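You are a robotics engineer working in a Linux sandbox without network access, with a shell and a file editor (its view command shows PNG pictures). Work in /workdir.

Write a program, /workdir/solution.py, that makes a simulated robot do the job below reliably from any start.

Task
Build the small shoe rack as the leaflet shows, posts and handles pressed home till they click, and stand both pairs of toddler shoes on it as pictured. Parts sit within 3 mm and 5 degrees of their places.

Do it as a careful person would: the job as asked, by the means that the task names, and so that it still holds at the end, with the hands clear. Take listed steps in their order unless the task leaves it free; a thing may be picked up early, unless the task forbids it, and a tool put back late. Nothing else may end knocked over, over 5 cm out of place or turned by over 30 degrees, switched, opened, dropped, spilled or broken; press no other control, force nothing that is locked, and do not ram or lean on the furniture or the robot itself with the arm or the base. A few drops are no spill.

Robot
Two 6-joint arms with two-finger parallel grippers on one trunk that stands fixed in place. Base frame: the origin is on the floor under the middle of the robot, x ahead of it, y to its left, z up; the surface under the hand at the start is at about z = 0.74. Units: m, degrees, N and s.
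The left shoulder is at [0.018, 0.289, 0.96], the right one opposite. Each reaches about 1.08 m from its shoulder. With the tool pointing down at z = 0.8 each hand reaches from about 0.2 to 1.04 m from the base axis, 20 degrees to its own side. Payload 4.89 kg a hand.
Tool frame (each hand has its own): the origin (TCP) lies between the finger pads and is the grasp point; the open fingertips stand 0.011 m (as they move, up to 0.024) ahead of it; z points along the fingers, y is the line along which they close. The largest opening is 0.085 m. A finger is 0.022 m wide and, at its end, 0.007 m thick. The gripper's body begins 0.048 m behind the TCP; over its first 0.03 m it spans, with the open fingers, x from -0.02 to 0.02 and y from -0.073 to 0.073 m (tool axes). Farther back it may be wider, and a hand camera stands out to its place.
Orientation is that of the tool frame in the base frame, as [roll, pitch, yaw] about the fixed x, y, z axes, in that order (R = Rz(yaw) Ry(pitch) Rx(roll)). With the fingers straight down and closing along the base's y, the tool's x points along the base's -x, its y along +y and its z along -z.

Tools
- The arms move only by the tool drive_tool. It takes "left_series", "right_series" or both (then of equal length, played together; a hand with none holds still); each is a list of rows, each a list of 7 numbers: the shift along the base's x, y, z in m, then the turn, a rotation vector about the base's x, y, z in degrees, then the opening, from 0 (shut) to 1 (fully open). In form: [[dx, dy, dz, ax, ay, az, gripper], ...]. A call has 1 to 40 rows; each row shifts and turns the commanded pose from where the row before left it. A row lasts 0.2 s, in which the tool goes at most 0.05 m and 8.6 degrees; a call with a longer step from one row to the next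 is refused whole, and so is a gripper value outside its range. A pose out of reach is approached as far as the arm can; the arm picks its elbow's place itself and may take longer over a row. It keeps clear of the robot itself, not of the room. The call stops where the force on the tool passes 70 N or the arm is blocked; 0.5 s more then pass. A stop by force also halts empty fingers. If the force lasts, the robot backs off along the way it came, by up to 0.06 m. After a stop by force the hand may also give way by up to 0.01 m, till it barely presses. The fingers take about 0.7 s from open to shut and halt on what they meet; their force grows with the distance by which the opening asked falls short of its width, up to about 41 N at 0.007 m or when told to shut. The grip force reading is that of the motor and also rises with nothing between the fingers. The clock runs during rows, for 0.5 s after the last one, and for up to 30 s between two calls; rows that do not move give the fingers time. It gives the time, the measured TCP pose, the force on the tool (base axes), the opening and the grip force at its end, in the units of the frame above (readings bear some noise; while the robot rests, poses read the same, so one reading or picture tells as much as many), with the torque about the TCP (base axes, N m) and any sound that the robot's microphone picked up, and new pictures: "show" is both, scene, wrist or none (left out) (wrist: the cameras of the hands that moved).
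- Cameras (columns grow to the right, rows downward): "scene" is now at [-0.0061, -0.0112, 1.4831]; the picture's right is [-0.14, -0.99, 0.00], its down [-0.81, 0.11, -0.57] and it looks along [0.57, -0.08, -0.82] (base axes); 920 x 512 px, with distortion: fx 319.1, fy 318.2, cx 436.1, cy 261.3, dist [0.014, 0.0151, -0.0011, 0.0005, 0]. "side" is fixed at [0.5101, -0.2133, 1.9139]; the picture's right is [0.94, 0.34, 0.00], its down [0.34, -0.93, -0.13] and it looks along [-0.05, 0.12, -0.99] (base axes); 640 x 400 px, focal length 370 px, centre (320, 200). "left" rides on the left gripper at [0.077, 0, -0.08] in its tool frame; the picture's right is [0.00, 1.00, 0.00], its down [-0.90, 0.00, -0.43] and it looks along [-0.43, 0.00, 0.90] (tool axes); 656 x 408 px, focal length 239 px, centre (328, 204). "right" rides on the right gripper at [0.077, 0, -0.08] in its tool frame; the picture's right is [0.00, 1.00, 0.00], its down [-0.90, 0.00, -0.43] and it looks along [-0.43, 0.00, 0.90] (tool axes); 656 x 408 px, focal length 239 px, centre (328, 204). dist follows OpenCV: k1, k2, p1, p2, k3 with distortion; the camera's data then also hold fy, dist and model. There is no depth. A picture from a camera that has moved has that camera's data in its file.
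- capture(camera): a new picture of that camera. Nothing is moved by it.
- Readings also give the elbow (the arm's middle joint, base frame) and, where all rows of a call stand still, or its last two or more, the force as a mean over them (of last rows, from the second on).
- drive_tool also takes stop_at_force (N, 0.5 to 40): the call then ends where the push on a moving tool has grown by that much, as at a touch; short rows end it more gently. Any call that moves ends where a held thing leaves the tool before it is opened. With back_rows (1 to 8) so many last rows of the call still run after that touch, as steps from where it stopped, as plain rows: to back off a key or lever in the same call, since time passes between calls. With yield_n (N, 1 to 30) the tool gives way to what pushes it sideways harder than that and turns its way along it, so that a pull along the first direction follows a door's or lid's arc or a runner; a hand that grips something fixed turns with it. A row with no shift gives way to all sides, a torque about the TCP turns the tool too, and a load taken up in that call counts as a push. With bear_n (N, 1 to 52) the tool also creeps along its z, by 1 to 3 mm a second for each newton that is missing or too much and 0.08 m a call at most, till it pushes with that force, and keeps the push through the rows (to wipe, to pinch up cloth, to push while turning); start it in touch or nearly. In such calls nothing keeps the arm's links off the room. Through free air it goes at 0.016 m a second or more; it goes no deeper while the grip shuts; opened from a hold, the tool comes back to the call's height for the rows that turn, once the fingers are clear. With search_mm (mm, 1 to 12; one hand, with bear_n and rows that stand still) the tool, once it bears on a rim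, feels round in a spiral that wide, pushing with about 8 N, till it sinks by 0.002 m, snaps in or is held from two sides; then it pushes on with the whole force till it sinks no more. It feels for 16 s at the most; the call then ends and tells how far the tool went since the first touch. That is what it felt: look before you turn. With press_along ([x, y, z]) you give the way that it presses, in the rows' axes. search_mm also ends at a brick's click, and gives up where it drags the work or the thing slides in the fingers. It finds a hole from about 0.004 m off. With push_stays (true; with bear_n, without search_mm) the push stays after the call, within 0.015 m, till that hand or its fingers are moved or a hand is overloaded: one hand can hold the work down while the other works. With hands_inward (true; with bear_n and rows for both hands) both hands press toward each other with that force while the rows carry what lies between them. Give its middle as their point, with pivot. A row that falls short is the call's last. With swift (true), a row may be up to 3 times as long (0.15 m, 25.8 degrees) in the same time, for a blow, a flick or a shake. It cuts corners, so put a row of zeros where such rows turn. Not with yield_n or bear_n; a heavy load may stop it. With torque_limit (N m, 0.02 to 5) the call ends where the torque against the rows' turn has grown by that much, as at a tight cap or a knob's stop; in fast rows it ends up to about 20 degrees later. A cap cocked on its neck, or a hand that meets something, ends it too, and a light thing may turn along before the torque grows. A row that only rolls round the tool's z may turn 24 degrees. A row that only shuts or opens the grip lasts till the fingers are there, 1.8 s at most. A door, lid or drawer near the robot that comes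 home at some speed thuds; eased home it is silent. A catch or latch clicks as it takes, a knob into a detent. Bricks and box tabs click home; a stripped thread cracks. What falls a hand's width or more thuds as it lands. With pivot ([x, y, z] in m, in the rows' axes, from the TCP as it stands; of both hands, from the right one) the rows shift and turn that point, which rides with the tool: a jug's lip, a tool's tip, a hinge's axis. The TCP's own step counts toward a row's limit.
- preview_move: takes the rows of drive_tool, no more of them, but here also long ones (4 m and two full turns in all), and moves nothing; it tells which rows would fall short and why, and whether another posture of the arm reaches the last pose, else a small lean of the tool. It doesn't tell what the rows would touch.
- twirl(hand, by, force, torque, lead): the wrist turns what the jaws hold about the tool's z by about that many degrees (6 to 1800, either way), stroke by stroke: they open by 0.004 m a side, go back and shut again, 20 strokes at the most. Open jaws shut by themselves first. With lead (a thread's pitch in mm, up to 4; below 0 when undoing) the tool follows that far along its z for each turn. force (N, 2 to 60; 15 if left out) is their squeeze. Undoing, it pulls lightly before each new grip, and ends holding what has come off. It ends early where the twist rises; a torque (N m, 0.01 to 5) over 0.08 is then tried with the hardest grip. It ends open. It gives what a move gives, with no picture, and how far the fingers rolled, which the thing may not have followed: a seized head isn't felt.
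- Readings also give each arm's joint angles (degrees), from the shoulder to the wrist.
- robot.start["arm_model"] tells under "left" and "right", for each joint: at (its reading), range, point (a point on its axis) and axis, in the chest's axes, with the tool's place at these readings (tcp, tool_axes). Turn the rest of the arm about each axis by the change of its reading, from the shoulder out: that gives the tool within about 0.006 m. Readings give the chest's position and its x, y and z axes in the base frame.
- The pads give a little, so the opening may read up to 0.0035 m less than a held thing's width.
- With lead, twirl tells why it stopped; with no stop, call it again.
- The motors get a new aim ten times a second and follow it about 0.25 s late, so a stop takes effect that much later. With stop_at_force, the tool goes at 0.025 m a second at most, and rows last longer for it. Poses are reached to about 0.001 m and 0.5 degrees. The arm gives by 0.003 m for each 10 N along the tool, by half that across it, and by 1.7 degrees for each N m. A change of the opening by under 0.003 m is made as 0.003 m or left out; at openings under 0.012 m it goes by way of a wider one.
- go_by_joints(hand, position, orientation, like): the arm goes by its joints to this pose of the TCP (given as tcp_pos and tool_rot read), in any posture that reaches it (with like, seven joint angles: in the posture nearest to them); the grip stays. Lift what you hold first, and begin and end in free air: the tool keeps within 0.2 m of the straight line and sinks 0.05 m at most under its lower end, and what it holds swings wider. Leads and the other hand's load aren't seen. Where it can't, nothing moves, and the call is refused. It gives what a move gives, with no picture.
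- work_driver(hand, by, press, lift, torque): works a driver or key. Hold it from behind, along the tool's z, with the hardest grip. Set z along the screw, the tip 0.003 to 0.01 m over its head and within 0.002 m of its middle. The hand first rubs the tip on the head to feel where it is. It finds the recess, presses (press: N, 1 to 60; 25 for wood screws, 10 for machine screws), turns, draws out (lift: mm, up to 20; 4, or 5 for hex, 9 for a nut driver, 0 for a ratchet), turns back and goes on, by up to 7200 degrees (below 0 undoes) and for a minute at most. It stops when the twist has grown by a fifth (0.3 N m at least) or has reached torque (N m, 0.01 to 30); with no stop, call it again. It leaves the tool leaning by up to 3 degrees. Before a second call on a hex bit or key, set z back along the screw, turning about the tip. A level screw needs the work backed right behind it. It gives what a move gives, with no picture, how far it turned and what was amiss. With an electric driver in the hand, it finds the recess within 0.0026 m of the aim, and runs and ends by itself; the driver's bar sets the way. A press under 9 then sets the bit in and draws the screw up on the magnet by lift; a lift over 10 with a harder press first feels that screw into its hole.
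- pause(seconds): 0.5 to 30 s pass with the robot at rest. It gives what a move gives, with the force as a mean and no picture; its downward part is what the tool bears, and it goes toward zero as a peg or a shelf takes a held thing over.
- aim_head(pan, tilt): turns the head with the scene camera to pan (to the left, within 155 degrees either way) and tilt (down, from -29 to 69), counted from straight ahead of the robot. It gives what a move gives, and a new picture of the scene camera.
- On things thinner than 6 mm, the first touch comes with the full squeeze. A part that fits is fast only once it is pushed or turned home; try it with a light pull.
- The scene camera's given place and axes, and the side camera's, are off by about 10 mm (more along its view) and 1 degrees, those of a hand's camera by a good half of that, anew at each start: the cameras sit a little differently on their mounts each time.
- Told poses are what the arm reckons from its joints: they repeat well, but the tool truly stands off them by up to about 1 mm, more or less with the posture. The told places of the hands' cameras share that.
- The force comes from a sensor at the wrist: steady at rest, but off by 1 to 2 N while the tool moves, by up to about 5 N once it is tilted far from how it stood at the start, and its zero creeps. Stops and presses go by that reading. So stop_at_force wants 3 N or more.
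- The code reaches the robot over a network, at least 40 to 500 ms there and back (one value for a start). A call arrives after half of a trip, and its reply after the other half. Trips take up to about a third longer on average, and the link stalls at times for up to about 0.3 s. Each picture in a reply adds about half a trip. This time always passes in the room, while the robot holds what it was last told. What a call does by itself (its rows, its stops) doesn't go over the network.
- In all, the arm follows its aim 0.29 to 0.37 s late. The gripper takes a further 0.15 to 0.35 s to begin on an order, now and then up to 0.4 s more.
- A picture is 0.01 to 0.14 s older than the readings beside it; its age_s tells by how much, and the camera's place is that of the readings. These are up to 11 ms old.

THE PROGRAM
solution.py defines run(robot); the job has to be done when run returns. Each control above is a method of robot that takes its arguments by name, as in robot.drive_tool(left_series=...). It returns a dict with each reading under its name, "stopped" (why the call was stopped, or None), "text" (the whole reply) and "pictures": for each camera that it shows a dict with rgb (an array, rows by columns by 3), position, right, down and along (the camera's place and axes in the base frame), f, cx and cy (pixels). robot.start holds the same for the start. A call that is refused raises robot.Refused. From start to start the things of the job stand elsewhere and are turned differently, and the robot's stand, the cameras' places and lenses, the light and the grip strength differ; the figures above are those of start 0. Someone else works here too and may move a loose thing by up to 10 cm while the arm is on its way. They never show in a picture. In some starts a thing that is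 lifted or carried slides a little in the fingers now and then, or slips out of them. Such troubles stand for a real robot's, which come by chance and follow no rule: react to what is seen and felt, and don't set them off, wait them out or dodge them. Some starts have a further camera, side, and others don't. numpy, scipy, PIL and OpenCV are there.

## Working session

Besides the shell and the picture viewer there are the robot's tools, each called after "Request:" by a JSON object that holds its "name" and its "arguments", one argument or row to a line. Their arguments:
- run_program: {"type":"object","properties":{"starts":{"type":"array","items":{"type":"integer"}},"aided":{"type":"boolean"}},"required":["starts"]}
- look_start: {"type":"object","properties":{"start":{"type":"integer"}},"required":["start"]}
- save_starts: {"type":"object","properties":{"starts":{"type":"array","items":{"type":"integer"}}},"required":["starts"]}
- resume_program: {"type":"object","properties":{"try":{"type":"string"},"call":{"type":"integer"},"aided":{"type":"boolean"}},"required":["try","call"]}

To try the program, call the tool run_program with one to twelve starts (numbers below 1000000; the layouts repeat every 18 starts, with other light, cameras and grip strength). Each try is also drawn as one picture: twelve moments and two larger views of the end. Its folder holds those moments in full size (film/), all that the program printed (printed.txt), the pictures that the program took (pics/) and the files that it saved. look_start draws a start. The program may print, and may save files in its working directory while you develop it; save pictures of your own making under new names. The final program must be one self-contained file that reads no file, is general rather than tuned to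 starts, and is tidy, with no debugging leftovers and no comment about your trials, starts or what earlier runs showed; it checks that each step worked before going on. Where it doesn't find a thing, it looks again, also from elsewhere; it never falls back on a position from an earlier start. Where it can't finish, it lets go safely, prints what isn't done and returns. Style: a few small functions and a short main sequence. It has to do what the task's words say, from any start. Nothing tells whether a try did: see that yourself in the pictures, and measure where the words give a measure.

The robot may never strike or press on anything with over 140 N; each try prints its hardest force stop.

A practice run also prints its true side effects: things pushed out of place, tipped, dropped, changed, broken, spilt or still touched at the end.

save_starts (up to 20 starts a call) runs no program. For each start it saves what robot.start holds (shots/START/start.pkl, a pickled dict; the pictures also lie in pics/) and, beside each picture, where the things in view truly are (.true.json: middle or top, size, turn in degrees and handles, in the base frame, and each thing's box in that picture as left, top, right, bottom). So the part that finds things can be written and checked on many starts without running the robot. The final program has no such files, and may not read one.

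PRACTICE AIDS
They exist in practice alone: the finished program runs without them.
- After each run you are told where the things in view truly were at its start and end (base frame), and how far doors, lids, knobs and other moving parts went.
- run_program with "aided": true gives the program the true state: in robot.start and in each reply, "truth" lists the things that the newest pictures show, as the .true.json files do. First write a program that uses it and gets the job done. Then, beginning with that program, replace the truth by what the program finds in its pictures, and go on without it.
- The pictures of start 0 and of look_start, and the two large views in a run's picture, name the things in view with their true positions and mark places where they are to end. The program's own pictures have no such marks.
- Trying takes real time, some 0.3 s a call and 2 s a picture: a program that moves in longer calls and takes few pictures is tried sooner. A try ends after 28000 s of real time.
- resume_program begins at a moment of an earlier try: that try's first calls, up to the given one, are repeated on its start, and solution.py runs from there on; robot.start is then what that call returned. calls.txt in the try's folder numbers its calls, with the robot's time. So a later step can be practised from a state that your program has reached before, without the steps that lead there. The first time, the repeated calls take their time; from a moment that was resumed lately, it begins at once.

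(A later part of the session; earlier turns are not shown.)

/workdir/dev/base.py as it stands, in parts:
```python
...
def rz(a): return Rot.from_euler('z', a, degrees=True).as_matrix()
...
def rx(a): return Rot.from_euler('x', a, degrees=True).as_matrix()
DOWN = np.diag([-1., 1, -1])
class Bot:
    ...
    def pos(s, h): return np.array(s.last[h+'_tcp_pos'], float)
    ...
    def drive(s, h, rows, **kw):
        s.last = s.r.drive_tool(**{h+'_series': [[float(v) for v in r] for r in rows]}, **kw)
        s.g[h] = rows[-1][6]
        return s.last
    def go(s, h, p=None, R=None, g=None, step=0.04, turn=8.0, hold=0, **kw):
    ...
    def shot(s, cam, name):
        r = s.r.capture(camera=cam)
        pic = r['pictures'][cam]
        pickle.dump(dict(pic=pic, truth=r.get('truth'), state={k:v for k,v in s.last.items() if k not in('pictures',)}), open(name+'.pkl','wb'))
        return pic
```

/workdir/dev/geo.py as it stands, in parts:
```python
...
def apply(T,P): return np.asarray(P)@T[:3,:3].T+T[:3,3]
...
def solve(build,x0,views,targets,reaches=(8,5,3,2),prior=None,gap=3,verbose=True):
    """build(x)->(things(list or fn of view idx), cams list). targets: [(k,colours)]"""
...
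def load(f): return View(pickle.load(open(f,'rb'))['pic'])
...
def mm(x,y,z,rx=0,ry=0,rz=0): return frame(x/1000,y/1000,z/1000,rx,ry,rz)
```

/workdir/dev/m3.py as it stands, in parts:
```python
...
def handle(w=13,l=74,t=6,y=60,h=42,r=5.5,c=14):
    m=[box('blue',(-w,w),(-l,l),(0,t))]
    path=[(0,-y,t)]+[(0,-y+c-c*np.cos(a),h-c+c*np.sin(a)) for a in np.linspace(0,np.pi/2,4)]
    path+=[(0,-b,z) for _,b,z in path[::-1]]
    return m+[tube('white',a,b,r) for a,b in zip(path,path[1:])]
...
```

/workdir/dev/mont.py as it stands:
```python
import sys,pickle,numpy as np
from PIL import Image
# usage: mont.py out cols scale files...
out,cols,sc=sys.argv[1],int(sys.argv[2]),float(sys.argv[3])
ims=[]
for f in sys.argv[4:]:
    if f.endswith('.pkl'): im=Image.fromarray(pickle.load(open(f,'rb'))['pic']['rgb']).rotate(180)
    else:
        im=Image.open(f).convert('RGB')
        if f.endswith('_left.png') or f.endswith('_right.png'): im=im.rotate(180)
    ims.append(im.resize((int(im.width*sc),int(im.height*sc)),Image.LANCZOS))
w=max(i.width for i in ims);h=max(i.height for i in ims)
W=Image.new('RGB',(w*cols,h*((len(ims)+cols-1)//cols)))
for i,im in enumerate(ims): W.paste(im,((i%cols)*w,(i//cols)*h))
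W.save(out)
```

View /workdir/v/a.png

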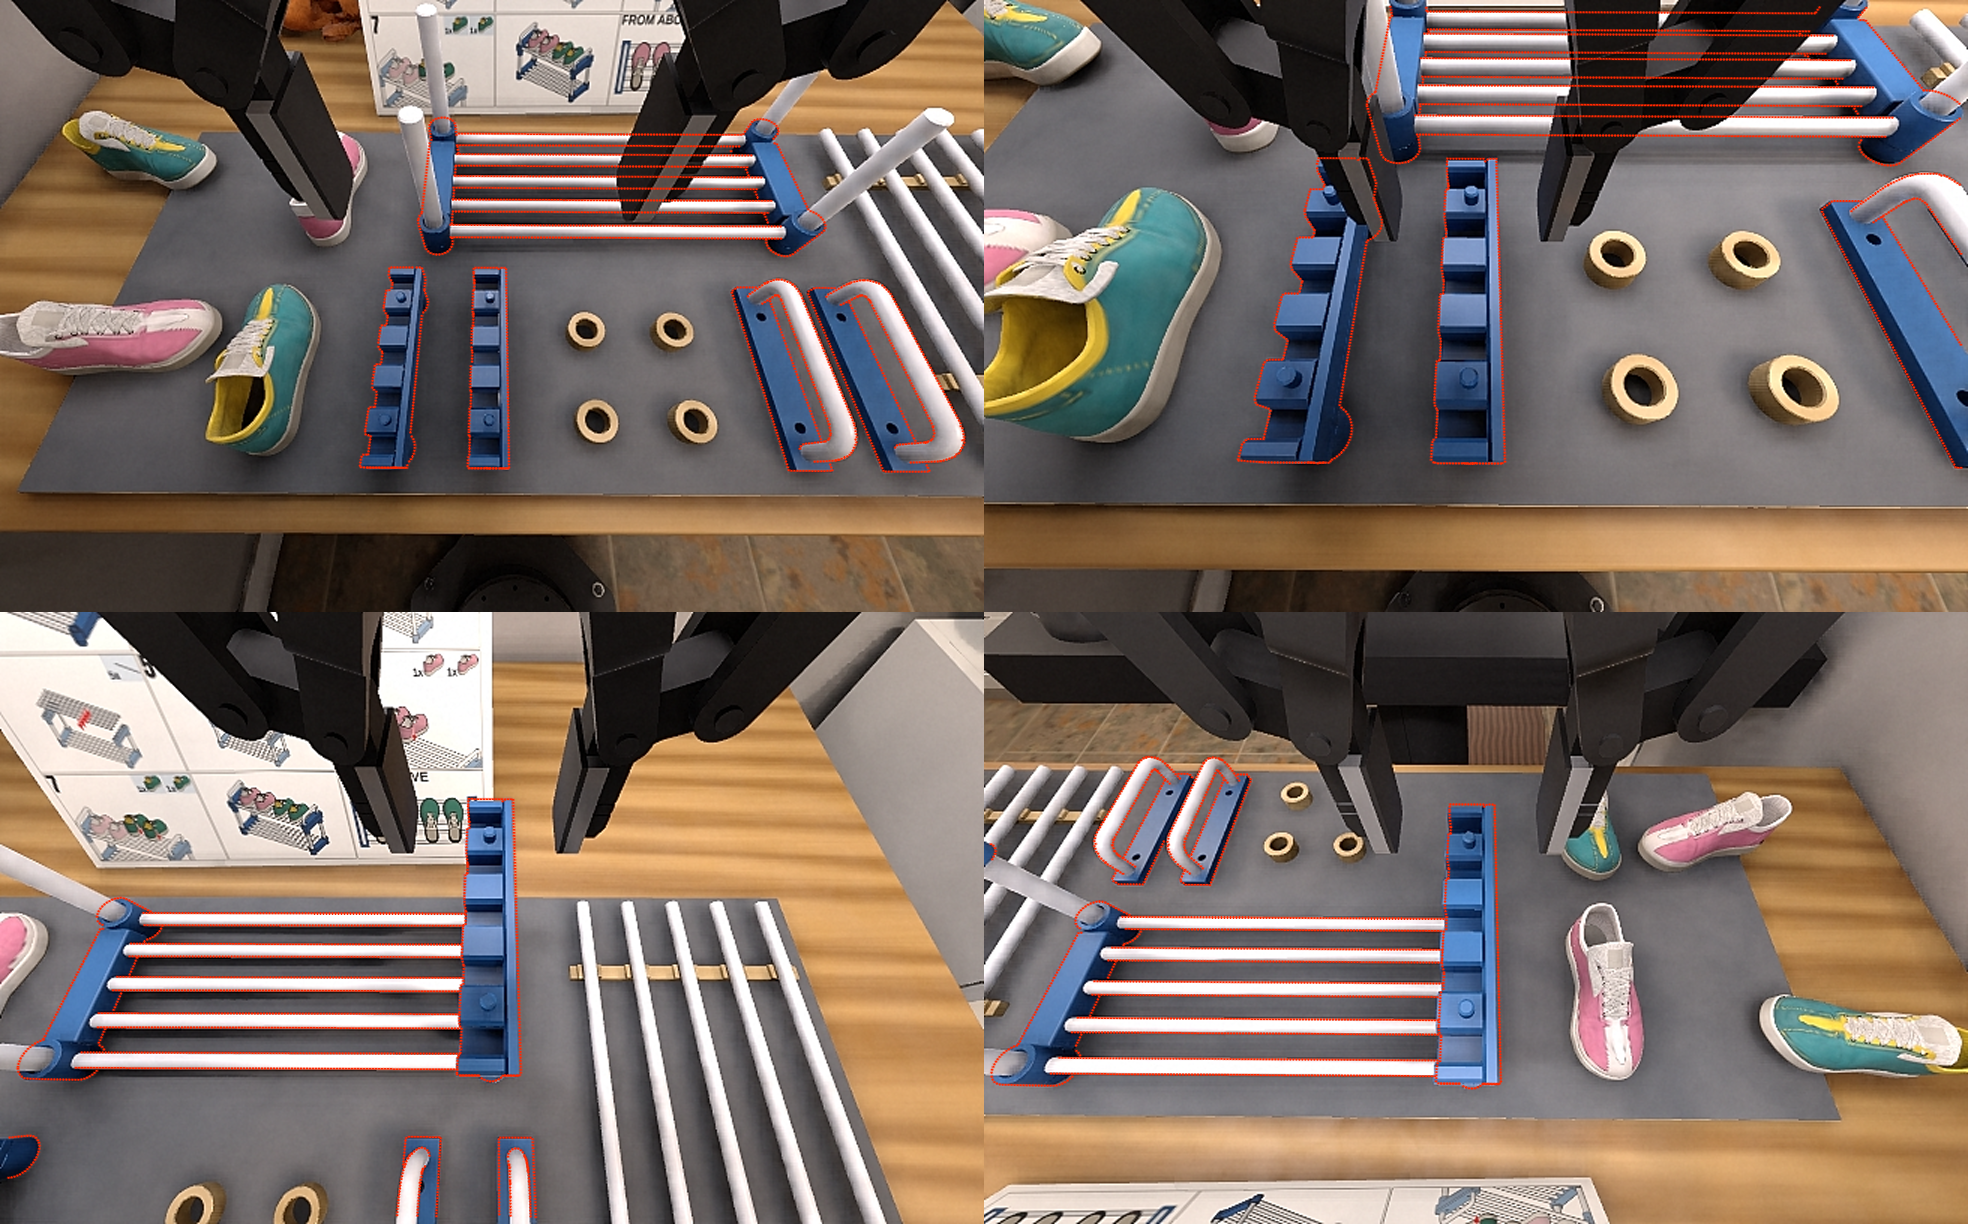

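```bash
cd /workdir; ls shots/*/pics/000_side.png; python3 dev/mont.py v/a.png 3 1 $(ls shots/*/pics/000_side.png | head -6); python3 - <<'E'
import pickle
d=pickle.load(open('shots/0/start.pkl','rb'))
print(d['arm_model']['right']); print(d["right joints allow a turn about the tool's z of"] if "right joints allow a turn about the tool's z of" in d else d.keys())
E
```

```text
shots/0/pics/000_side.png
shots/1/pics/000_side.png
shots/10/pics/000_side.png
shots/11/pics/000_side.png
shots/12/pics/000_side.png
shots/13/pics/000_side.png
shots/14/pics/000_side.png
shots/15/pics/000_side.png
shots/16/pics/000_side.png
shots/17/pics/000_side.png
shots/2/pics/000_side.png
shots/3/pics/000_side.png
shots/4/pics/000_side.png
shots/5/pics/000_side.png
shots/6/pics/000_side.png
shots/7/pics/000_side.png
shots/8/pics/000_side.png
shots/9/pics/000_side.png
{'at': [-13.22, 16.47, 0.0, 85.42, 101.88, 90.01, -13.21], 'range': [[-170.0, 170.0], [-95.0, 112.0], [0.0, 0.0], [2.0, 164.0], [-66.0, 273.0], [-170.0, 170.0], [-175.0, 175.0]], 'point': [[0.06, -0.42, 0.0], [0.0916, -0.2857, 0.0], [0.0916, -0.2857, 0.0], [0.1789, -0.4407, 0.4076], [0.5523, -0.5284, 0.3268], [0.5814, -0.4048, 0.3268], [0.6787, -0.4277, 0.2268]], 'axis': [[0.0, 0.0, 1.0], [0.2287, 0.9735, 0.0], [0.0, 0.0, 0.0], [0.2287, 0.9735, 0.0], [-0.2287, -0.9735, 0.0], [-0.9735, 0.2287, 0.0001], [-0.0001, -0.0001, -1.0]], 'slides': [False, False, False, False, False, False, False], 'tcp': [0.6787, -0.4277, 0.0848], 'tool_axes': [[-1.0, 0.0002, 0.0001], [0.0002, 1.0, -0.0001], [-0.0001, -0.0001, -1.0]]}
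dict_keys(['stopped', 'text', 'time_s', 'left_tcp_pos', 'left_tool_rot', 'left_ft_force', 'left_moment', 'left_width', 'left_finger_force', 'left_joint angles', 'left_elbow', 'right_tcp_pos', 'right_tool_rot', 'right_ft_force', 'right_moment', 'right_width', 'right_finger_force', 'right_joint angles', 'right_elbow', 'chest position', 'chest axes', 'head pan, tilt', 'pictures', 'arm_model'])
```

View /workdir/v/a.png

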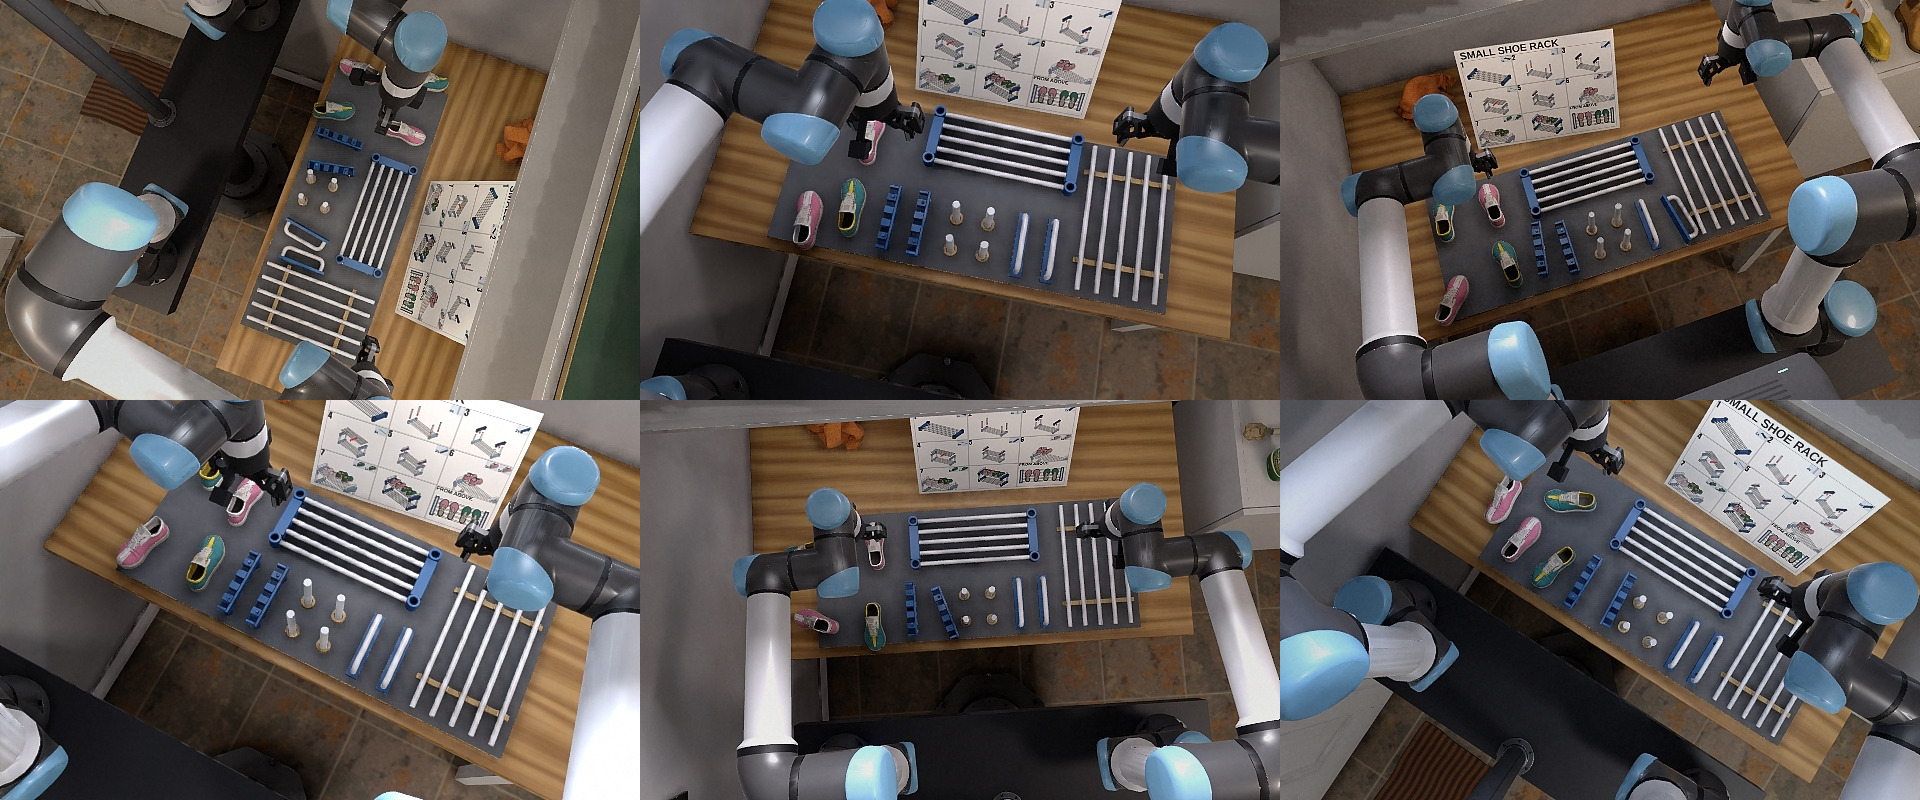

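```bash
cd /workdir; cat > dev/m8.py <<'E'
import sys; sys.path.insert(0,'dev')
from geo import *
from m3 import handle
D='runs/004_start3/'
fr=mm(*np.load(D+'fix_r.npy')[:6]); print(np.load(D+'fix_r.npy'))
V=[load(D+f'han{n}.pkl') for n in range(5)]
m=handle(12.3,73.5,8,61.7,42,6,15)
def build(x): return [(m,mm(453+x[0],-185+x[1],750+x[8],0,0,-90+x[2])),(m,mm(420+x[3],-290+x[4],763+x[5],0,0,90+x[6])@mm(0,0,0,0,100+x[7],0))],[v.told@fr for v in V]
x=solve(build,np.zeros(9),V,[(0,['blue','white']),(1,['blue','white'])],reaches=(12,8,5,3,2))
T=build(x)[0][1][1]; print(T, apply(T,[0,0,.042]))
E
python3 dev/m8.py
```

```text
[-1.4184  0.1443  9.9208  0.2023  0.1168  0.0342 -0.2037 -0.9784 -0.1368 -0.0991]
reach 12 n 2739 med 0.44 [-0.47  4.36 -0.16  1.56  1.91  2.4   1.58  2.25 -0.19]
reach 8 n 2832 med 0.363 [-0.55  4.28 -0.16  1.49  2.01  2.17  1.59  2.51  0.11]
reach 5 n 2809 med 0.348 [-0.55  4.34 -0.17  1.48  2.02  2.02  1.59  2.39 -0.13]
reach 3 n 2777 med 0.314 [-0.55  4.35 -0.16  1.49  2.07  1.82  1.59  2.25 -0.12]
reach 2 n 2749 med 0.302 [-0.54  4.37 -0.16  1.48  2.09  1.75  1.6   2.21 -0.13]
[[ 0.0059 -0.9996 -0.0272  0.4215]
 [-0.2114 -0.0279  0.977  -0.2879]
 [-0.9774  0.     -0.2115  0.7648]
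 [ 0.      0.      0.      1.    ]] [ 0.4203 -0.2469  0.7559]
```

```bash
cd /workdir; cat > dev/e5.py <<'E'
def run(robot):
    b = Bot(robot)
    if 'left_tcp_pos' not in b.last: b.last=robot.pause(seconds=0.5)
    def pr(h,tag): 
        r=b.last; extra=[l for l in r['text'].split('\n') if l.startswith('heard')]
        print(tag, r[h+'_tcp_pos'], r[h+'_tool_rot'], r[h+'_ft_force'], r[h+'_moment'], r[h+'_width'], r[h+'_finger_force'], r['time_s'], (r['stopped'] or '')[:20], extra, r[h+'_joint angles'] if tag[0]=='*' else '')
    def tr(*names):
        r=robot.capture(camera='scene'); print([(t['name'],t['centre'],t['yaw'],t['tilt']) for t in r['truth'] if any(n in t['name'] for n in names)])
    h='right'
    if b.last['time_s']<10:
        b.go('left',[0.5,0.4,1.1],DOWN,step=.05)
        R=rz(1.6)@rx(-7)@DOWN; bar=np.array([0.4203,-0.2469,0.756]); t=R[:,2]
        b.go(h,bar-t*0.16,R,g=22/85,step=.05,hold=1); b.shot(h,'ly_pre')
        b.go(h,bar-t*0.04,R,hold=1)
        b.go(h,bar-t*0.01,R,step=.005,stop_at_force=4); pr(h,'touch'); b.shot(h,'ly_touch')
        b.go(h,g=0); pr(h,'grip')
        b.go(h,b.pos(h)+[0,0,0.1],hold=1); pr(h,'lift'); b.shot(h,'ly_held')
        R=rx(75)@DOWN; t=R[:,2]; bar=np.array([0.638,-0.065-0.12,0.774+0.044])
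        b.go(h,[0.5,-0.3,0.95],rx(20)@DOWN); pr(h,'*mid')
        b.go(h,bar-t*0.019+[0,0,0.08],R,turn=6,hold=1); pr(h,'*rolled'); b.shot(h,'ly_rolled')
        b.go(h,bar-t*0.019+[0,0,0.015],R,hold=2); pr(h,'*low')
        b.go(h,bar-t*0.019+[0,0,-0.01],R,step=.005,stop_at_force=4); pr(h,'*touch'); b.shot(h,'ly_down')
        b.go(h,g=24/85); pr(h,'open'); b.shot(h,'ly_open'); robot.capture(camera='side')
        b.go(h,b.pos(h)-t*0.05,R,step=.01,hold=1); pr(h,'back'); b.shot(h,'ly_back')
        b.go(h,b.pos(h)+[0,0,0.12],R)
        b.go(h,[0.6,-0.2,0.98],DOWN,g=1,hold=1); b.shot(h,'ly_after')
        R=rx(75)@DOWN; bar=np.array([0.548,-0.065-0.27,0.794+0.06])
        b.go(h,bar-t*0.019,R,turn=6,hold=1); pr(h,'*spot'); robot.capture(camera='side');robot.capture(camera='scene')
        return
    T=np.array([0.588,-0.065])
    for n,(p,y) in enumerate([((0.403,-0.2485),-0.165),((0.403,-0.180),0.165)]):
        b.go(h,[p[0],p[1],0.9],DOWN,g=.4,step=.05,hold=1)
        b.go(h,[p[0],p[1],0.797],DOWN,hold=1); pr(h,'at handle')
        b.go(h,g=0); pr(h,'grip')
        b.go(h,[p[0],p[1],0.99],DOWN,hold=1); pr(h,'lift'); b.shot(h,f'han_held{n}')
        b.go(h,[T[0],T[1]+y,0.99],DOWN)
        for dx,dy in ([(0,0)] if n==0 else [(.004,0),(0,.003),(-.0025,0),(0,-.002),(0,0)]):
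            b.go(h,[T[0]+dx,T[1]+y+dy,0.966],DOWN,hold=2); pr(h,f'above {dx} {dy}')
            if dx==dy==0: b.shot(h,f'han_above{n}')
            b.go(h,[T[0]+dx,T[1]+y+dy,0.94],DOWN,step=0.005,stop_at_force=5); pr(h,'touch')
            b.drive(h,[[0,0,-0.002,0,0,0,0]]); pr(h,'  push')
        for k in range(5):
            b.drive(h,[[0,0,-0.003,0,0,0,0]]); pr(h,'  push')
            if 'snap' in b.last['text']: break
        b.go(h,g=0.35); pr(h,'open')
        b.go(h,[T[0],T[1]+y,1.0],DOWN,hold=1); b.go(h,g=0)
        b.go(h,[T[0],T[1]+y,0.985],DOWN,hold=1)
        b.go(h,[T[0],T[1]+y,0.96],DOWN,step=0.005,stop_at_force=5); pr(h,'top touch')
        b.drive(h,[[0]*7]*6,bear_n=40); pr(h,'  bear')
        b.go(h,[T[0],T[1]+y,1.06],DOWN,g=0); b.go(h,g=1,hold=1); b.shot(h,f'han_done{n}')
        b.go(h,[p[0],p[1],1.03],DOWN,step=.05)
    b.go(h,[0.5,-0.45,1.1],DOWN,step=.05)
    tr('tier','rail')
    h='left'
    for n,(p,yaw,y) in enumerate([((0.588,0.21),4,.109),((0.424,0.341),-80,.041),((0.624,0.406),-100,-.041),((0.405,0.219),7,-.109)]):
        R=rz(yaw)@DOWN; g=np.array([*p,0])+rz(yaw)@[-0.018,0,0]
        b.go(h,g+[0,0,1.0],R,g=1,step=.05,hold=1); b.shot(h,f'shoe_pre{n}')
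        b.go(h,g+[0,0,0.786-0.003*(n==2)],R,g=.8,hold=1); pr(h,'at shoe')
        b.go(h,g=0); pr(h,'grip')
        b.go(h,g+[0,0,1.02],R,hold=1); pr(h,'lift'); b.shot(h,f'shoe_held{n}')
        q=np.array([T[0]+.0025-.018,T[1]+y,0])
        b.go(h,q+[0,0,1.02],DOWN)
        b.go(h,q+[0,0,0.9035+0.036+0.018],DOWN,hold=1); pr(h,'above'); b.shot(h,f'shoe_above{n}')
        b.go(h,q+[0,0,0.92],DOWN,step=0.005,stop_at_force=3); pr(h,'touch')
        b.go(h,g=.6); pr(h,'open')
        b.go(h,q+[0,0,1.06],DOWN,hold=1); b.shot(h,f'shoe_done{n}')
        tr('shoe')
    b.go(h,[0.5,0.4,1.1],DOWN,step=.05)
E
cat dev/base.py dev/e5.py > solution.py
```

```text
(no output)
```

Request:
{"name": "resume_program", "arguments": {
  "try": "006_start2",
  "call": 159,
  "aided": true
}}

```text
start 2: the program ran to its end; ended at 425 s after 116 calls; force stops 0; side effects: none; picture: runs/007_start2/film.png
truly, at the start (base frame, m): bottom tier middle [0.588, -0.065, 0.767], turned -90.0 degrees; end rail middle [0.403, 0.05, 0.773], turned -90.0 degrees; end rail middle [0.403, 0.118, 0.773], turned -90.0 degrees; shelf rod middle [0.498, -0.316, 0.763], turned 0.0 degrees; shelf rod middle [0.498, -0.358, 0.763], turned 0.0 degrees; shelf rod middle [0.498, -0.4, 0.763], turned 0.0 degrees; shelf rod middle [0.498, -0.442, 0.763], turned 0.0 degrees; shelf rod middle [0.498, -0.484, 0.763], turned 0.0 degrees; left pink toddler shoe middle [0.588, 0.21, 0.783], turned 4.0 degrees; right pink toddler shoe middle [0.424, 0.341, 0.783], turned -80.0 degrees; left teal toddler shoe middle [0.624, 0.406, 0.78], turned -100.0 degrees; right teal toddler shoe middle [0.405, 0.219, 0.783], turned 7.0 degrees; rack post middle [0.362, -0.029, 0.812], turned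 -90.0 degrees; rack post middle [0.434, -0.029, 0.812], turned -90.0 degrees; rack post middle [0.362, -0.101, 0.812], turned -90.0 degrees; rack post middle [0.434, -0.101, 0.812], turned -90.0 degrees
truly, at the end (base frame, m): bottom tier middle [0.588, -0.065, 0.767], turned -90.0 degrees; end rail middle [0.589, -0.23, 0.89], turned -90.0 degrees; end rail middle [0.589, 0.1, 0.89], turned 90.0 degrees; shelf rod middle [0.649, -0.066, 0.898], turned 90.0 degrees; shelf rod middle [0.619, -0.064, 0.898], turned 90.0 degrees; shelf rod middle [0.589, -0.066, 0.898], turned 90.0 degrees; shelf rod middle [0.558, -0.064, 0.898], turned 90.0 degrees; shelf rod middle [0.529, -0.065, 0.899], turned 90.0 degrees; left pink toddler shoe middle [0.59, 0.043, 0.937], turned -1.0 degrees; right pink toddler shoe middle [0.592, -0.021, 0.937], turned 1.0 degrees; left teal toddler shoe middle [0.624, 0.406, 0.78], turned -100.0 degrees; right teal toddler shoe middle [0.591, -0.171, 0.937], turned 2.0 degrees; rack post middle [0.528, 0.1, 0.824], turned -78.0 degrees; rack post middle [0.648, 0.1, 0.824], turned -90.0 degrees; rack post middle [0.528, -0.23, 0.824], turned -97.0 degrees; rack post middle [0.648, -0.23, 0.824], turned -90.0 degrees
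2.4  [] 
above [0.5727, -0.0231, 0.958] [-180.0, 0.0, 179.6] [0.1, 0.2, -0.6] [-0.02, 0.02, 0.02] 0.0375 27.6 377.3  [] 
touch [0.573, -0.0235, 0.9406] [180.0, -0.1, -179.9] [0.1, 0.7, 1.6] [-0.12, 0.0, 0.03] 0.0375 27.2 379.4 stopped in row 6 (le [] 
open [0.573, -0.0235, 0.9406] [180.0, -0.1, -179.9] [-0.3, 0.6, -0.3] [-0.08, -0.08, 0.03] 0.0515 0.1 380.9  [] 
[('left pink toddler shoe', [0.591, 0.043, 0.937], -1.0, 0), ('right pink toddler shoe', [0.592, -0.021, 0.937], 1.0, 0), ('left teal toddler shoe', [0.624, 0.406, 0.78], -100.0, 8), ('right teal toddler shoe', [0.405, 0.219, 0.783], 7.0, 0)]
at shoe [0.6243, 0.4049, 0.9927] [179.7, 0.6, 82.1] [0.0, 0.2, -0.5] [-0.04, 0.0, 0.02] 0.0685 0.1 387.9 stopped in row 3 (le [] 
grip [0.6248, 0.4051, 0.993] [179.7, 0.5, 81.9] [-0.1, 0.4, -0.6] [-0.05, -0.04, 0.02] 0.0 21.9 389.7  [] 
lift [0.6241, 0.4052, 0.9951] [179.8, 0.5, 81.5] [0.2, 0.4, -0.7] [-0.06, 0.04, 0.0] 0.0 21.8 390.8 stopped in row 2 (le [] 
above [0.5725, -0.1062, 0.9573] [179.9, 0.2, -179.9] [-0.3, 0.2, 0.4] [-0.02, -0.06, 0.02] 0.0 22.0 395.9  [] 
touch [0.5728, -0.1061, 0.9262] [179.9, 0.2, -179.9] [0.1, 0.0, 0.7] [-0.02, -0.03, 0.02] 0.0 21.3 398.6 stopped in row 8 (le [] 
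open [0.5727, -0.106, 0.9264] [179.9, 0.2, 179.8] [0.0, 0.1, 0.3] [-0.02, -0.01, 0.01] 0.0515 0.0 400.4  [] 
[('left pink toddler shoe', [0.59, 0.043, 0.937], -1.0, 0), ('right pink toddler shoe', [0.592, -0.021, 0.937], 1.0, 0), ('left teal toddler shoe', [0.624, 0.406, 0.78], -100.0, 8), ('right teal toddler shoe', [0.405, 0.219, 0.783], 7.0, 0)]
at shoe [0.3869, 0.2176, 0.7866] [-179.9, -0.1, -172.9] [-0.2, 0.2, 0.0] [-0.03, -0.05, 0.02] 0.0685 0.0 407.9  [] 
grip [0.3869, 0.2169, 0.7872] [-179.8, 0.0, -173.0] [-0.4, -0.2, 3.3] [-0.12, 0.0, -0.03] 0.0381 28.2 409.5  [] 
lift [0.3867, 0.2172, 1.0187] [180.0, 0.0, -173.0] [0.0, 0.1, -1.6] [-0.03, 0.01, 0.0] 0.0375 27.7 411.7  [] 
above [0.5723, -0.1733, 0.9584] [179.9, 0.0, 180.0] [0.0, 0.0, -0.5] [-0.01, 0.0, 0.01] 0.0375 28.3 416.4  [] 
touch [0.5725, -0.1735, 0.9414] [-180.0, 0.0, -180.0] [-0.5, 0.7, 1.4] [-0.09, -0.06, 0.0] 0.0375 28.0 418.5 stopped in row 6 (le [] 
open [0.5725, -0.1735, 0.9414] [179.9, 0.0, -180.0] [-0.1, 0.2, 0.0] [-0.04, -0.03, 0.0] 0.0512 0.0 419.9  [] 
[('left pink toddler shoe', [0.59, 0.043, 0.937], -1.0, 0), ('right pink toddler shoe', [0.592, -0.021, 0.937], 1.0, 0), ('left teal toddler shoe', [0.624, 0.406, 0.78], -100.0, 8), ('right teal toddler shoe', [0.591, -0.171, 0.937], 2.0, 0)]
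```

Request:
{"name": "run_program", "arguments": {
  "starts": [3],
  "aided": true
}}

```text
start 3: the program ran to its end; ended at 36 s after 26 calls; force stops 0; side effects: none; picture: runs/008_start3/film.png
truly, at the start (base frame, m): bottom tier middle [0.638, -0.065, 0.767], turned -90.0 degrees; end rail middle [0.453, 0.05, 0.773], turned -90.0 degrees; end rail middle [0.437, 0.118, 0.773], turned -113.0 degrees; shelf rod middle [0.548, -0.316, 0.763], turned 0.0 degrees; shelf rod middle [0.548, -0.358, 0.763], turned 0.0 degrees; shelf rod middle [0.548, -0.4, 0.763], turned 0.0 degrees; shelf rod middle [0.548, -0.442, 0.763], turned 0.0 degrees; shelf rod middle [0.548, -0.484, 0.763], turned 0.0 degrees; left pink toddler shoe middle [0.638, 0.21, 0.783], turned 4.0 degrees; right pink toddler shoe middle [0.416, 0.329, 0.783], turned 155.0 degrees; left teal toddler shoe middle [0.602, 0.413, 0.778], turned -20.0 degrees; right teal toddler shoe middle [0.416, 0.212, 0.783], turned -174.0 degrees; rack post middle [0.412, -0.029, 0.812], turned -90.0 degrees; rack post middle [0.484, -0.029, 0.812], turned -90.0 degrees; rack post middle [0.412, -0.101, 0.812], turned -90.0 degrees; rack post middle [0.484, -0.101, 0.812], turned -90.0 degrees
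truly, at the end (base frame, m): bottom tier middle [0.638, -0.065, 0.767], turned -90.0 degrees; end rail middle [0.453, 0.05, 0.773], turned -90.0 degrees; end rail middle [0.437, 0.118, 0.773], turned -113.0 degrees; shelf rod middle [0.548, -0.316, 0.763], turned 0.0 degrees; shelf rod middle [0.548, -0.358, 0.763], turned 0.0 degrees; shelf rod middle [0.548, -0.4, 0.763], turned 0.0 degrees; shelf rod middle [0.548, -0.442, 0.763], turned 0.0 degrees; shelf rod middle [0.548, -0.484, 0.763], turned 0.0 degrees; left pink toddler shoe middle [0.638, 0.21, 0.783], turned 4.0 degrees; right pink toddler shoe middle [0.416, 0.329, 0.783], turned 155.0 degrees; left teal toddler shoe middle [0.602, 0.413, 0.778], turned -20.0 degrees; right teal toddler shoe middle [0.416, 0.212, 0.783], turned -174.0 degrees; rack post middle [0.412, -0.029, 0.812], turned -90.0 degrees; rack post middle [0.484, -0.029, 0.812], turned -90.0 degrees; rack post middle [0.412, -0.101, 0.812], turned -90.0 degrees; rack post middle [0.484, -0.101, 0.812], turned -90.0 degrees
touch [0.42, -0.2444, 0.7755] [-173.0, -0.1, -178.3] [0.4, -1.4, 1.8] [0.06, 0.05, 0.0] 0.0216 0.0 8.6 stopped in row 6 (ri [] 
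grip [0.42, -0.2443, 0.7756] [-172.9, -0.1, -178.3] [0.4, -0.1, 0.5] [0.04, 0.04, 0.01] 0.012 31.3 10.4  [] 
lift [0.4197, -0.2444, 0.8757] [-172.9, -0.1, -178.3] [-0.4, 0.1, -0.7] [-0.01, -0.05, 0.0] 0.012 31.6 12.1  [] 
*mid [0.5011, -0.3003, 0.9501] [160.1, 0.1, 180.0] [-0.1, -1.2, -1.4] [0.21, -0.02, -0.03] 0.012 31.5 14.1  [] [-12.8, -2.2, 0.0, 122.7, 116.1, 70.6, -13.6]
*rolled [0.6379, -0.2028, 0.9024] [105.1, -0.3, 179.9] [-0.3, -2.4, -2.9] [0.42, -0.02, -0.11] 0.012 31.6 17.2  [] [-15.1, 31.7, 0.0, 105.4, 93.2, 21.2, -45.6]
*low [0.6371, -0.2042, 0.8386] [104.8, 0.3, 180.0] [0.5, -2.2, -2.4] [0.36, 0.0, 0.0] 0.012 31.7 19.3  [] [-15.2, 38.7, 0.0, 106.4, 100.4, 21.0, -47.0]
*touch [0.6386, -0.2033, 0.8231] [104.6, 0.0, -180.0] [0.3, -1.5, -0.4] [0.33, 0.02, -0.01] 0.012 32.3 21.1 stopped in row 6 (ri [] [-15.1, 40.7, 0.0, 106.0, 101.8, 20.9, -46.9]
open [0.6386, -0.2033, 0.8232] [105.1, 0.0, 180.0] [0.3, -1.5, -1.7] [0.31, 0.01, -0.02] 0.0244 0.1 22.9  [] 
back [0.6383, -0.2509, 0.8366] [105.1, 0.0, 180.0] [1.2, -1.6, -2.7] [0.43, 0.05, 0.08] 0.0244 0.0 26.0  [] 
*spot [0.5483, -0.3534, 0.8585] [104.9, -0.2, 179.8] [0.6, -1.9, -2.5] [0.43, 0.02, 0.02] 0.0848 0.0 35.2  [] [-34.0, 31.1, 0.0, 112.0, 78.5, 36.6, -68.9]
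```

```bash
cd /workdir; cut -c1-170 runs/007_start2/printed.txt | head -75; python3 dev/mont.py v/a.png 3 1 runs/008_start3/ly_{pre,touch,held,rolled,down,open,back,after}.pkl $(ls runs/008_start3/pics/*side.png | tail -2); python3 dev/mont.py v/b.png 3 1 runs/007_start2/han_{held0,above0,done0,above1}.pkl runs/007_start2/shoe_{pre0,held0,above0,pre1,above1,pre2,above3,done3}.pkl
```

```text
at handle [0.4023, -0.2477, 0.7964] [179.8, 0.3, 179.9] [0.3, 0.5, 0.2] [-0.08, 0.05, 0.02] 0.0341 0.1 265.1  [] 
grip [0.4023, -0.2477, 0.7964] [179.8, 0.3, 179.9] [0.2, 0.2, 0.5] [-0.05, 0.03, 0.02] 0.0115 27.6 267.1  [] 
lift [0.4034, -0.2489, 0.9897] [-180.0, -0.2, -179.6] [-0.4, 0.8, -0.5] [-0.12, -0.05, 0.0] 0.0115 27.6 269.1  [] 
above 0 0 [0.5878, -0.2297, 0.9663] [-179.9, 0.4, 179.9] [0.1, 0.7, -0.1] [-0.11, 0.03, 0.01] 0.0115 27.9 272.6  [] 
touch [0.5884, -0.2301, 0.953] [-180.0, -0.2, 179.9] [-0.7, 0.6, 2.0] [-0.06, -0.07, 0.05] 0.0115 27.7 274.6 stopped in row 5 (ri [] 
  push [0.5884, -0.23, 0.9528] [-180.0, -0.1, 179.9] [-1.2, 0.6, 4.9] [-0.08, -0.1, 0.04] 0.0115 28.2 275.7  [] 
  push [0.5886, -0.2299, 0.9527] [-180.0, -0.1, 179.9] [-2.2, 0.3, 11.4] [-0.09, -0.05, 0.04] 0.0115 27.9 276.7  [] 
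  push [0.5884, -0.2298, 0.9518] [179.9, 0.0, 179.9] [-5.4, 0.4, 16.4] [-0.09, -0.03, 0.03] 0.0115 28.2 277.7  ['heard: snap'] 
open [0.5891, -0.2301, 0.9519] [179.9, 0.1, 179.9] [-0.3, 0.8, 0.8] [-0.13, -0.02, 0.03] 0.0301 0.1 279.8  [] 
top touch [0.5885, -0.2306, 0.9767] [-179.8, -0.3, -179.7] [-0.2, 0.1, 1.4] [-0.02, -0.01, 0.01] 0.0 21.1 285.8 stopped in row 4 (ri [] 
  bear [0.5889, -0.2298, 0.9757] [180.0, -0.1, -179.6] [-6.1, 0.2, 40.7] [0.02, 0.35, 0.05] 0.0 17.7 287.8  [] 
at handle [0.4027, -0.1796, 0.7969] [180.0, -0.1, -179.7] [-0.3, 0.3, 0.1] [-0.06, -0.04, 0.0] 0.0341 0.0 297.3  [] 
grip [0.4027, -0.1797, 0.7968] [180.0, -0.1, -179.8] [0.0, 0.3, -0.1] [-0.06, -0.01, -0.01] 0.0115 28.0 298.8  [] 
lift [0.4033, -0.1803, 0.99] [-179.9, 0.1, 179.8] [0.0, 0.0, -0.7] [-0.01, -0.01, 0.0] 0.0115 27.7 300.8  [] 
above 0.004 0 [0.5925, 0.0997, 0.9664] [-179.9, 0.1, -179.7] [0.1, 0.5, -0.1] [-0.08, 0.02, 0.01] 0.0115 27.3 305.1  [] 
touch [0.5927, 0.1, 0.9595] [-179.9, 0.1, -179.7] [-0.3, 0.0, 1.4] [-0.04, -0.04, 0.01] 0.0115 27.7 306.6 stopped in row 4 (ri [] 
  push [0.5927, 0.1001, 0.9594] [-180.0, 0.1, -179.7] [-0.9, -0.3, 4.7] [0.0, -0.04, 0.01] 0.0115 27.9 307.6  [] 
above 0 0.003 [0.5873, 0.1024, 0.9634] [180.0, -0.4, 179.8] [0.2, -0.1, -0.5] [0.04, 0.03, 0.0] 0.0115 28.2 309.0  [] 
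touch [0.588, 0.1028, 0.9594] [-180.0, -0.1, 179.8] [-0.1, 0.1, 0.5] [-0.02, -0.09, 0.01] 0.0115 27.7 310.4 stopped in row 3 (ri [] 
  push [0.5879, 0.1028, 0.9593] [-180.0, 0.0, 179.8] [-1.2, -0.3, 3.8] [-0.03, -0.14, 0.01] 0.0115 27.9 311.4  [] 
above -0.0025 0 [0.5852, 0.0997, 0.9643] [180.0, -0.3, 179.8] [-0.2, 0.7, -0.6] [-0.1, -0.02, -0.01] 0.0115 27.6 312.8  [] 
touch [0.5856, 0.1001, 0.959] [179.9, 0.0, 179.9] [-0.1, 1.0, 1.4] [-0.12, -0.08, 0.02] 0.0115 28.2 314.1 stopped in row 3 (ri [] 
  push [0.5856, 0.1001, 0.959] [179.9, 0.0, 179.9] [-0.6, 0.3, 4.4] [-0.09, -0.08, 0.02] 0.0115 27.8 315.2  [] 
above 0 -0.002 [0.5875, 0.0975, 0.964] [179.9, -0.1, 179.9] [-0.6, 0.8, -0.8] [-0.13, -0.09, 0.0] 0.0115 27.8 316.6  [] 
touch [0.5877, 0.0977, 0.9593] [179.9, -0.1, -179.6] [0.1, 0.6, 1.6] [-0.09, -0.02, 0.02] 0.0115 28.3 317.9 stopped in row 3 (ri [] 
  push [0.5877, 0.0977, 0.9593] [179.9, -0.1, -179.6] [-0.6, 0.1, 4.9] [-0.07, -0.04, 0.02] 0.0115 27.9 319.0  [] 
above 0 0 [0.5879, 0.0999, 0.964] [179.9, 0.4, 179.9] [0.1, 0.2, -0.8] [-0.04, 0.01, 0.02] 0.0115 27.9 320.4  [] 
touch [0.5882, 0.1005, 0.9535] [-179.7, -0.1, 179.9] [-0.3, 0.5, 1.5] [-0.01, -0.03, 0.03] 0.0115 27.7 322.3 stopped in row 5 (ri [] 
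  push [0.5882, 0.1006, 0.9534] [-179.7, -0.1, 179.9] [-0.3, 0.1, 4.3] [-0.02, 0.01, 0.02] 0.0115 27.8 323.3  [] 
  push [0.5883, 0.1007, 0.9532] [-179.7, 0.0, 179.9] [-0.8, -0.3, 10.3] [-0.05, 0.05, 0.01] 0.0115 27.6 324.3  [] 
  push [0.5884, 0.1005, 0.953] [-179.9, 0.1, 179.9] [-0.9, 0.5, 15.9] [0.01, 0.05, 0.01] 0.0115 28.0 325.4  [] 
  push [0.5884, 0.1008, 0.9522] [-179.8, 0.1, 179.9] [-1.7, 0.3, 20.3] [-0.04, 0.03, 0.01] 0.0115 27.0 326.4  ['heard: snap'] 
open [0.5883, 0.1007, 0.9523] [-179.9, 0.1, 179.9] [-0.3, 0.4, 0.8] [-0.06, -0.04, 0.01] 0.0301 0.2 328.7  [] 
top touch [0.5879, 0.1004, 0.9766] [-179.9, 0.0, 179.9] [0.1, 0.6, 1.2] [-0.1, 0.05, 0.02] 0.0 18.5 334.3 stopped in row 4 (ri [] 
  bear [0.5883, 0.1012, 0.9756] [179.5, 0.1, 180.0] [-2.8, 0.2, 38.6] [-0.19, 0.52, 0.04] 0.0 17.6 336.4  [] 
[('bottom tier', [0.588, -0.065, 0.767], -90.0, 0), ('end rail', [0.589, -0.23, 0.89], -90.0, 0), ('end rail', [0.589, 0.1, 0.89], 90.0, 0)]
at shoe [0.5697, 0.2097, 0.7863] [179.8, 0.2, -175.6] [-0.3, 0.2, -0.3] [-0.05, -0.04, 0.01] 0.0679 0.1 349.1  [] 
grip [0.5697, 0.2097, 0.7863] [179.7, 0.2, -175.6] [-0.7, 0.2, 0.0] [-0.06, -0.05, 0.01] 0.0372 28.4 350.7  [] 
lift [0.5703, 0.208, 1.0205] [-179.7, 0.0, -176.2] [0.2, 0.1, -1.6] [-0.03, 0.02, 0.0] 0.0372 27.4 352.9  [] 
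above [0.5719, 0.0445, 0.9572] [-179.6, 0.1, 179.8] [0.3, 0.5, -0.8] [-0.07, 0.04, 0.02] 0.0372 27.9 356.4  [] 
touch [0.5725, 0.0442, 0.9407] [179.9, 0.1, 179.8] [0.0, 0.1, 1.1] [-0.04, 0.03, 0.02] 0.0372 27.9 358.6 stopped in row 6 (le [] 
open [0.5725, 0.0442, 0.9408] [179.9, 0.1, 179.8] [-0.1, 0.4, 0.1] [-0.07, -0.03, 0.02] 0.0512 0.0 360.0  [] 
[('left pink toddler shoe', [0.591, 0.043, 0.937], -1.0, 0), ('right pink toddler shoe', [0.425, 0.341, 0.783], -80.0, 0), ('left teal toddler shoe', [0.624, 0.406, 0.78]
at shoe [0.42, 0.3588, 0.7864] [-179.9, -0.1, 99.8] [-0.1, 0.5, -0.3] [-0.08, -0.04, 0.02] 0.0685 0.2 367.8  [] 
grip [0.42, 0.3588, 0.7863] [-179.8, 0.0, 99.8] [-0.2, 0.5, 0.2] [-0.07, -0.03, 0.01] 0.0375 27.5 370.1  [] 
lift [0.4208, 0.3587, 1.0192] [-179.9, -0.2, 100.3] [0.0, 0.5, -1.6] [-0.05, 0.0, -0.02] 0.0375 27.6 372.4  [] 
above [0.5727, -0.0231, 0.958] [-180.0, 0.0, 179.6] [0.1, 0.2, -0.6] [-0.02, 0.02, 0.02] 0.0375 27.6 377.3  [] 
touch [0.573, -0.0235, 0.9406] [180.0, -0.1, -179.9] [0.1, 0.7, 1.6] [-0.12, 0.0, 0.03] 0.0375 27.2 379.4 stopped in row 6 (le [] 
open [0.573, -0.0235, 0.9406] [180.0, -0.1, -179.9] [-0.3, 0.6, -0.3] [-0.08, -0.08, 0.03] 0.0515 0.1 380.9  [] 
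[('left pink toddler shoe', [0.591, 0.043, 0.937], -1.0, 0), ('right pink toddler shoe', [0.592, -0.021, 0.937], 1.0, 0), ('left teal toddler shoe', [0.624, 0.406, 0.78],
at shoe [0.6243, 0.4049, 0.9927] [179.7, 0.6, 82.1] [0.0, 0.2, -0.5] [-0.04, 0.0, 0.02] 0.0685 0.1 387.9 stopped in row 3 (le [] 
grip [0.6248, 0.4051, 0.993] [179.7, 0.5, 81.9] [-0.1, 0.4, -0.6] [-0.05, -0.04, 0.02] 0.0 21.9 389.7  [] 
lift [0.6241, 0.4052, 0.9951] [179.8, 0.5, 81.5] [0.2, 0.4, -0.7] [-0.06, 0.04, 0.0] 0.0 21.8 390.8 stopped in row 2 (le [] 
above [0.5725, -0.1062, 0.9573] [179.9, 0.2, -179.9] [-0.3, 0.2, 0.4] [-0.02, -0.06, 0.02] 0.0 22.0 395.9  [] 
touch [0.5728, -0.1061, 0.9262] [179.9, 0.2, -179.9] [0.1, 0.0, 0.7] [-0.02, -0.03, 0.02] 0.0 21.3 398.6 stopped in row 8 (le [] 
open [0.5727, -0.106, 0.9264] [179.9, 0.2, 179.8] [0.0, 0.1, 0.3] [-0.02, -0.01, 0.01] 0.0515 0.0 400.4  [] 
[('left pink toddler shoe', [0.59, 0.043, 0.937], -1.0, 0), ('right pink toddler shoe', [0.592, -0.021, 0.937], 1.0, 0), ('left teal toddler shoe', [0.624, 0.406, 0.78], 
at shoe [0.3869, 0.2176, 0.7866] [-179.9, -0.1, -172.9] [-0.2, 0.2, 0.0] [-0.03, -0.05, 0.02] 0.0685 0.0 407.9  [] 
grip [0.3869, 0.2169, 0.7872] [-179.8, 0.0, -173.0] [-0.4, -0.2, 3.3] [-0.12, 0.0, -0.03] 0.0381 28.2 409.5  [] 
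lift [0.3867, 0.2172, 1.0187] [180.0, 0.0, -173.0] [0.0, 0.1, -1.6] [-0.03, 0.01, 0.0] 0.0375 27.7 411.7  [] 
above [0.5723, -0.1733, 0.9584] [179.9, 0.0, 180.0] [0.0, 0.0, -0.5] [-0.01, 0.0, 0.01] 0.0375 28.3 416.4  [] 
touch [0.5725, -0.1735, 0.9414] [-180.0, 0.0, -180.0] [-0.5, 0.7, 1.4] [-0.09, -0.06, 0.0] 0.0375 28.0 418.5 stopped in row 6 (le [] 
open [0.5725, -0.1735, 0.9414] [179.9, 0.0, -180.0] [-0.1, 0.2, 0.0] [-0.04, -0.03, 0.0] 0.0512 0.0 419.9  [] 
[('left pink toddler shoe', [0.59, 0.043, 0.937], -1.0, 0), ('right pink toddler shoe', [0.592, -0.021, 0.937], 1.0, 0), ('left teal toddler shoe', [0.624, 0.406, 0.78], 
```

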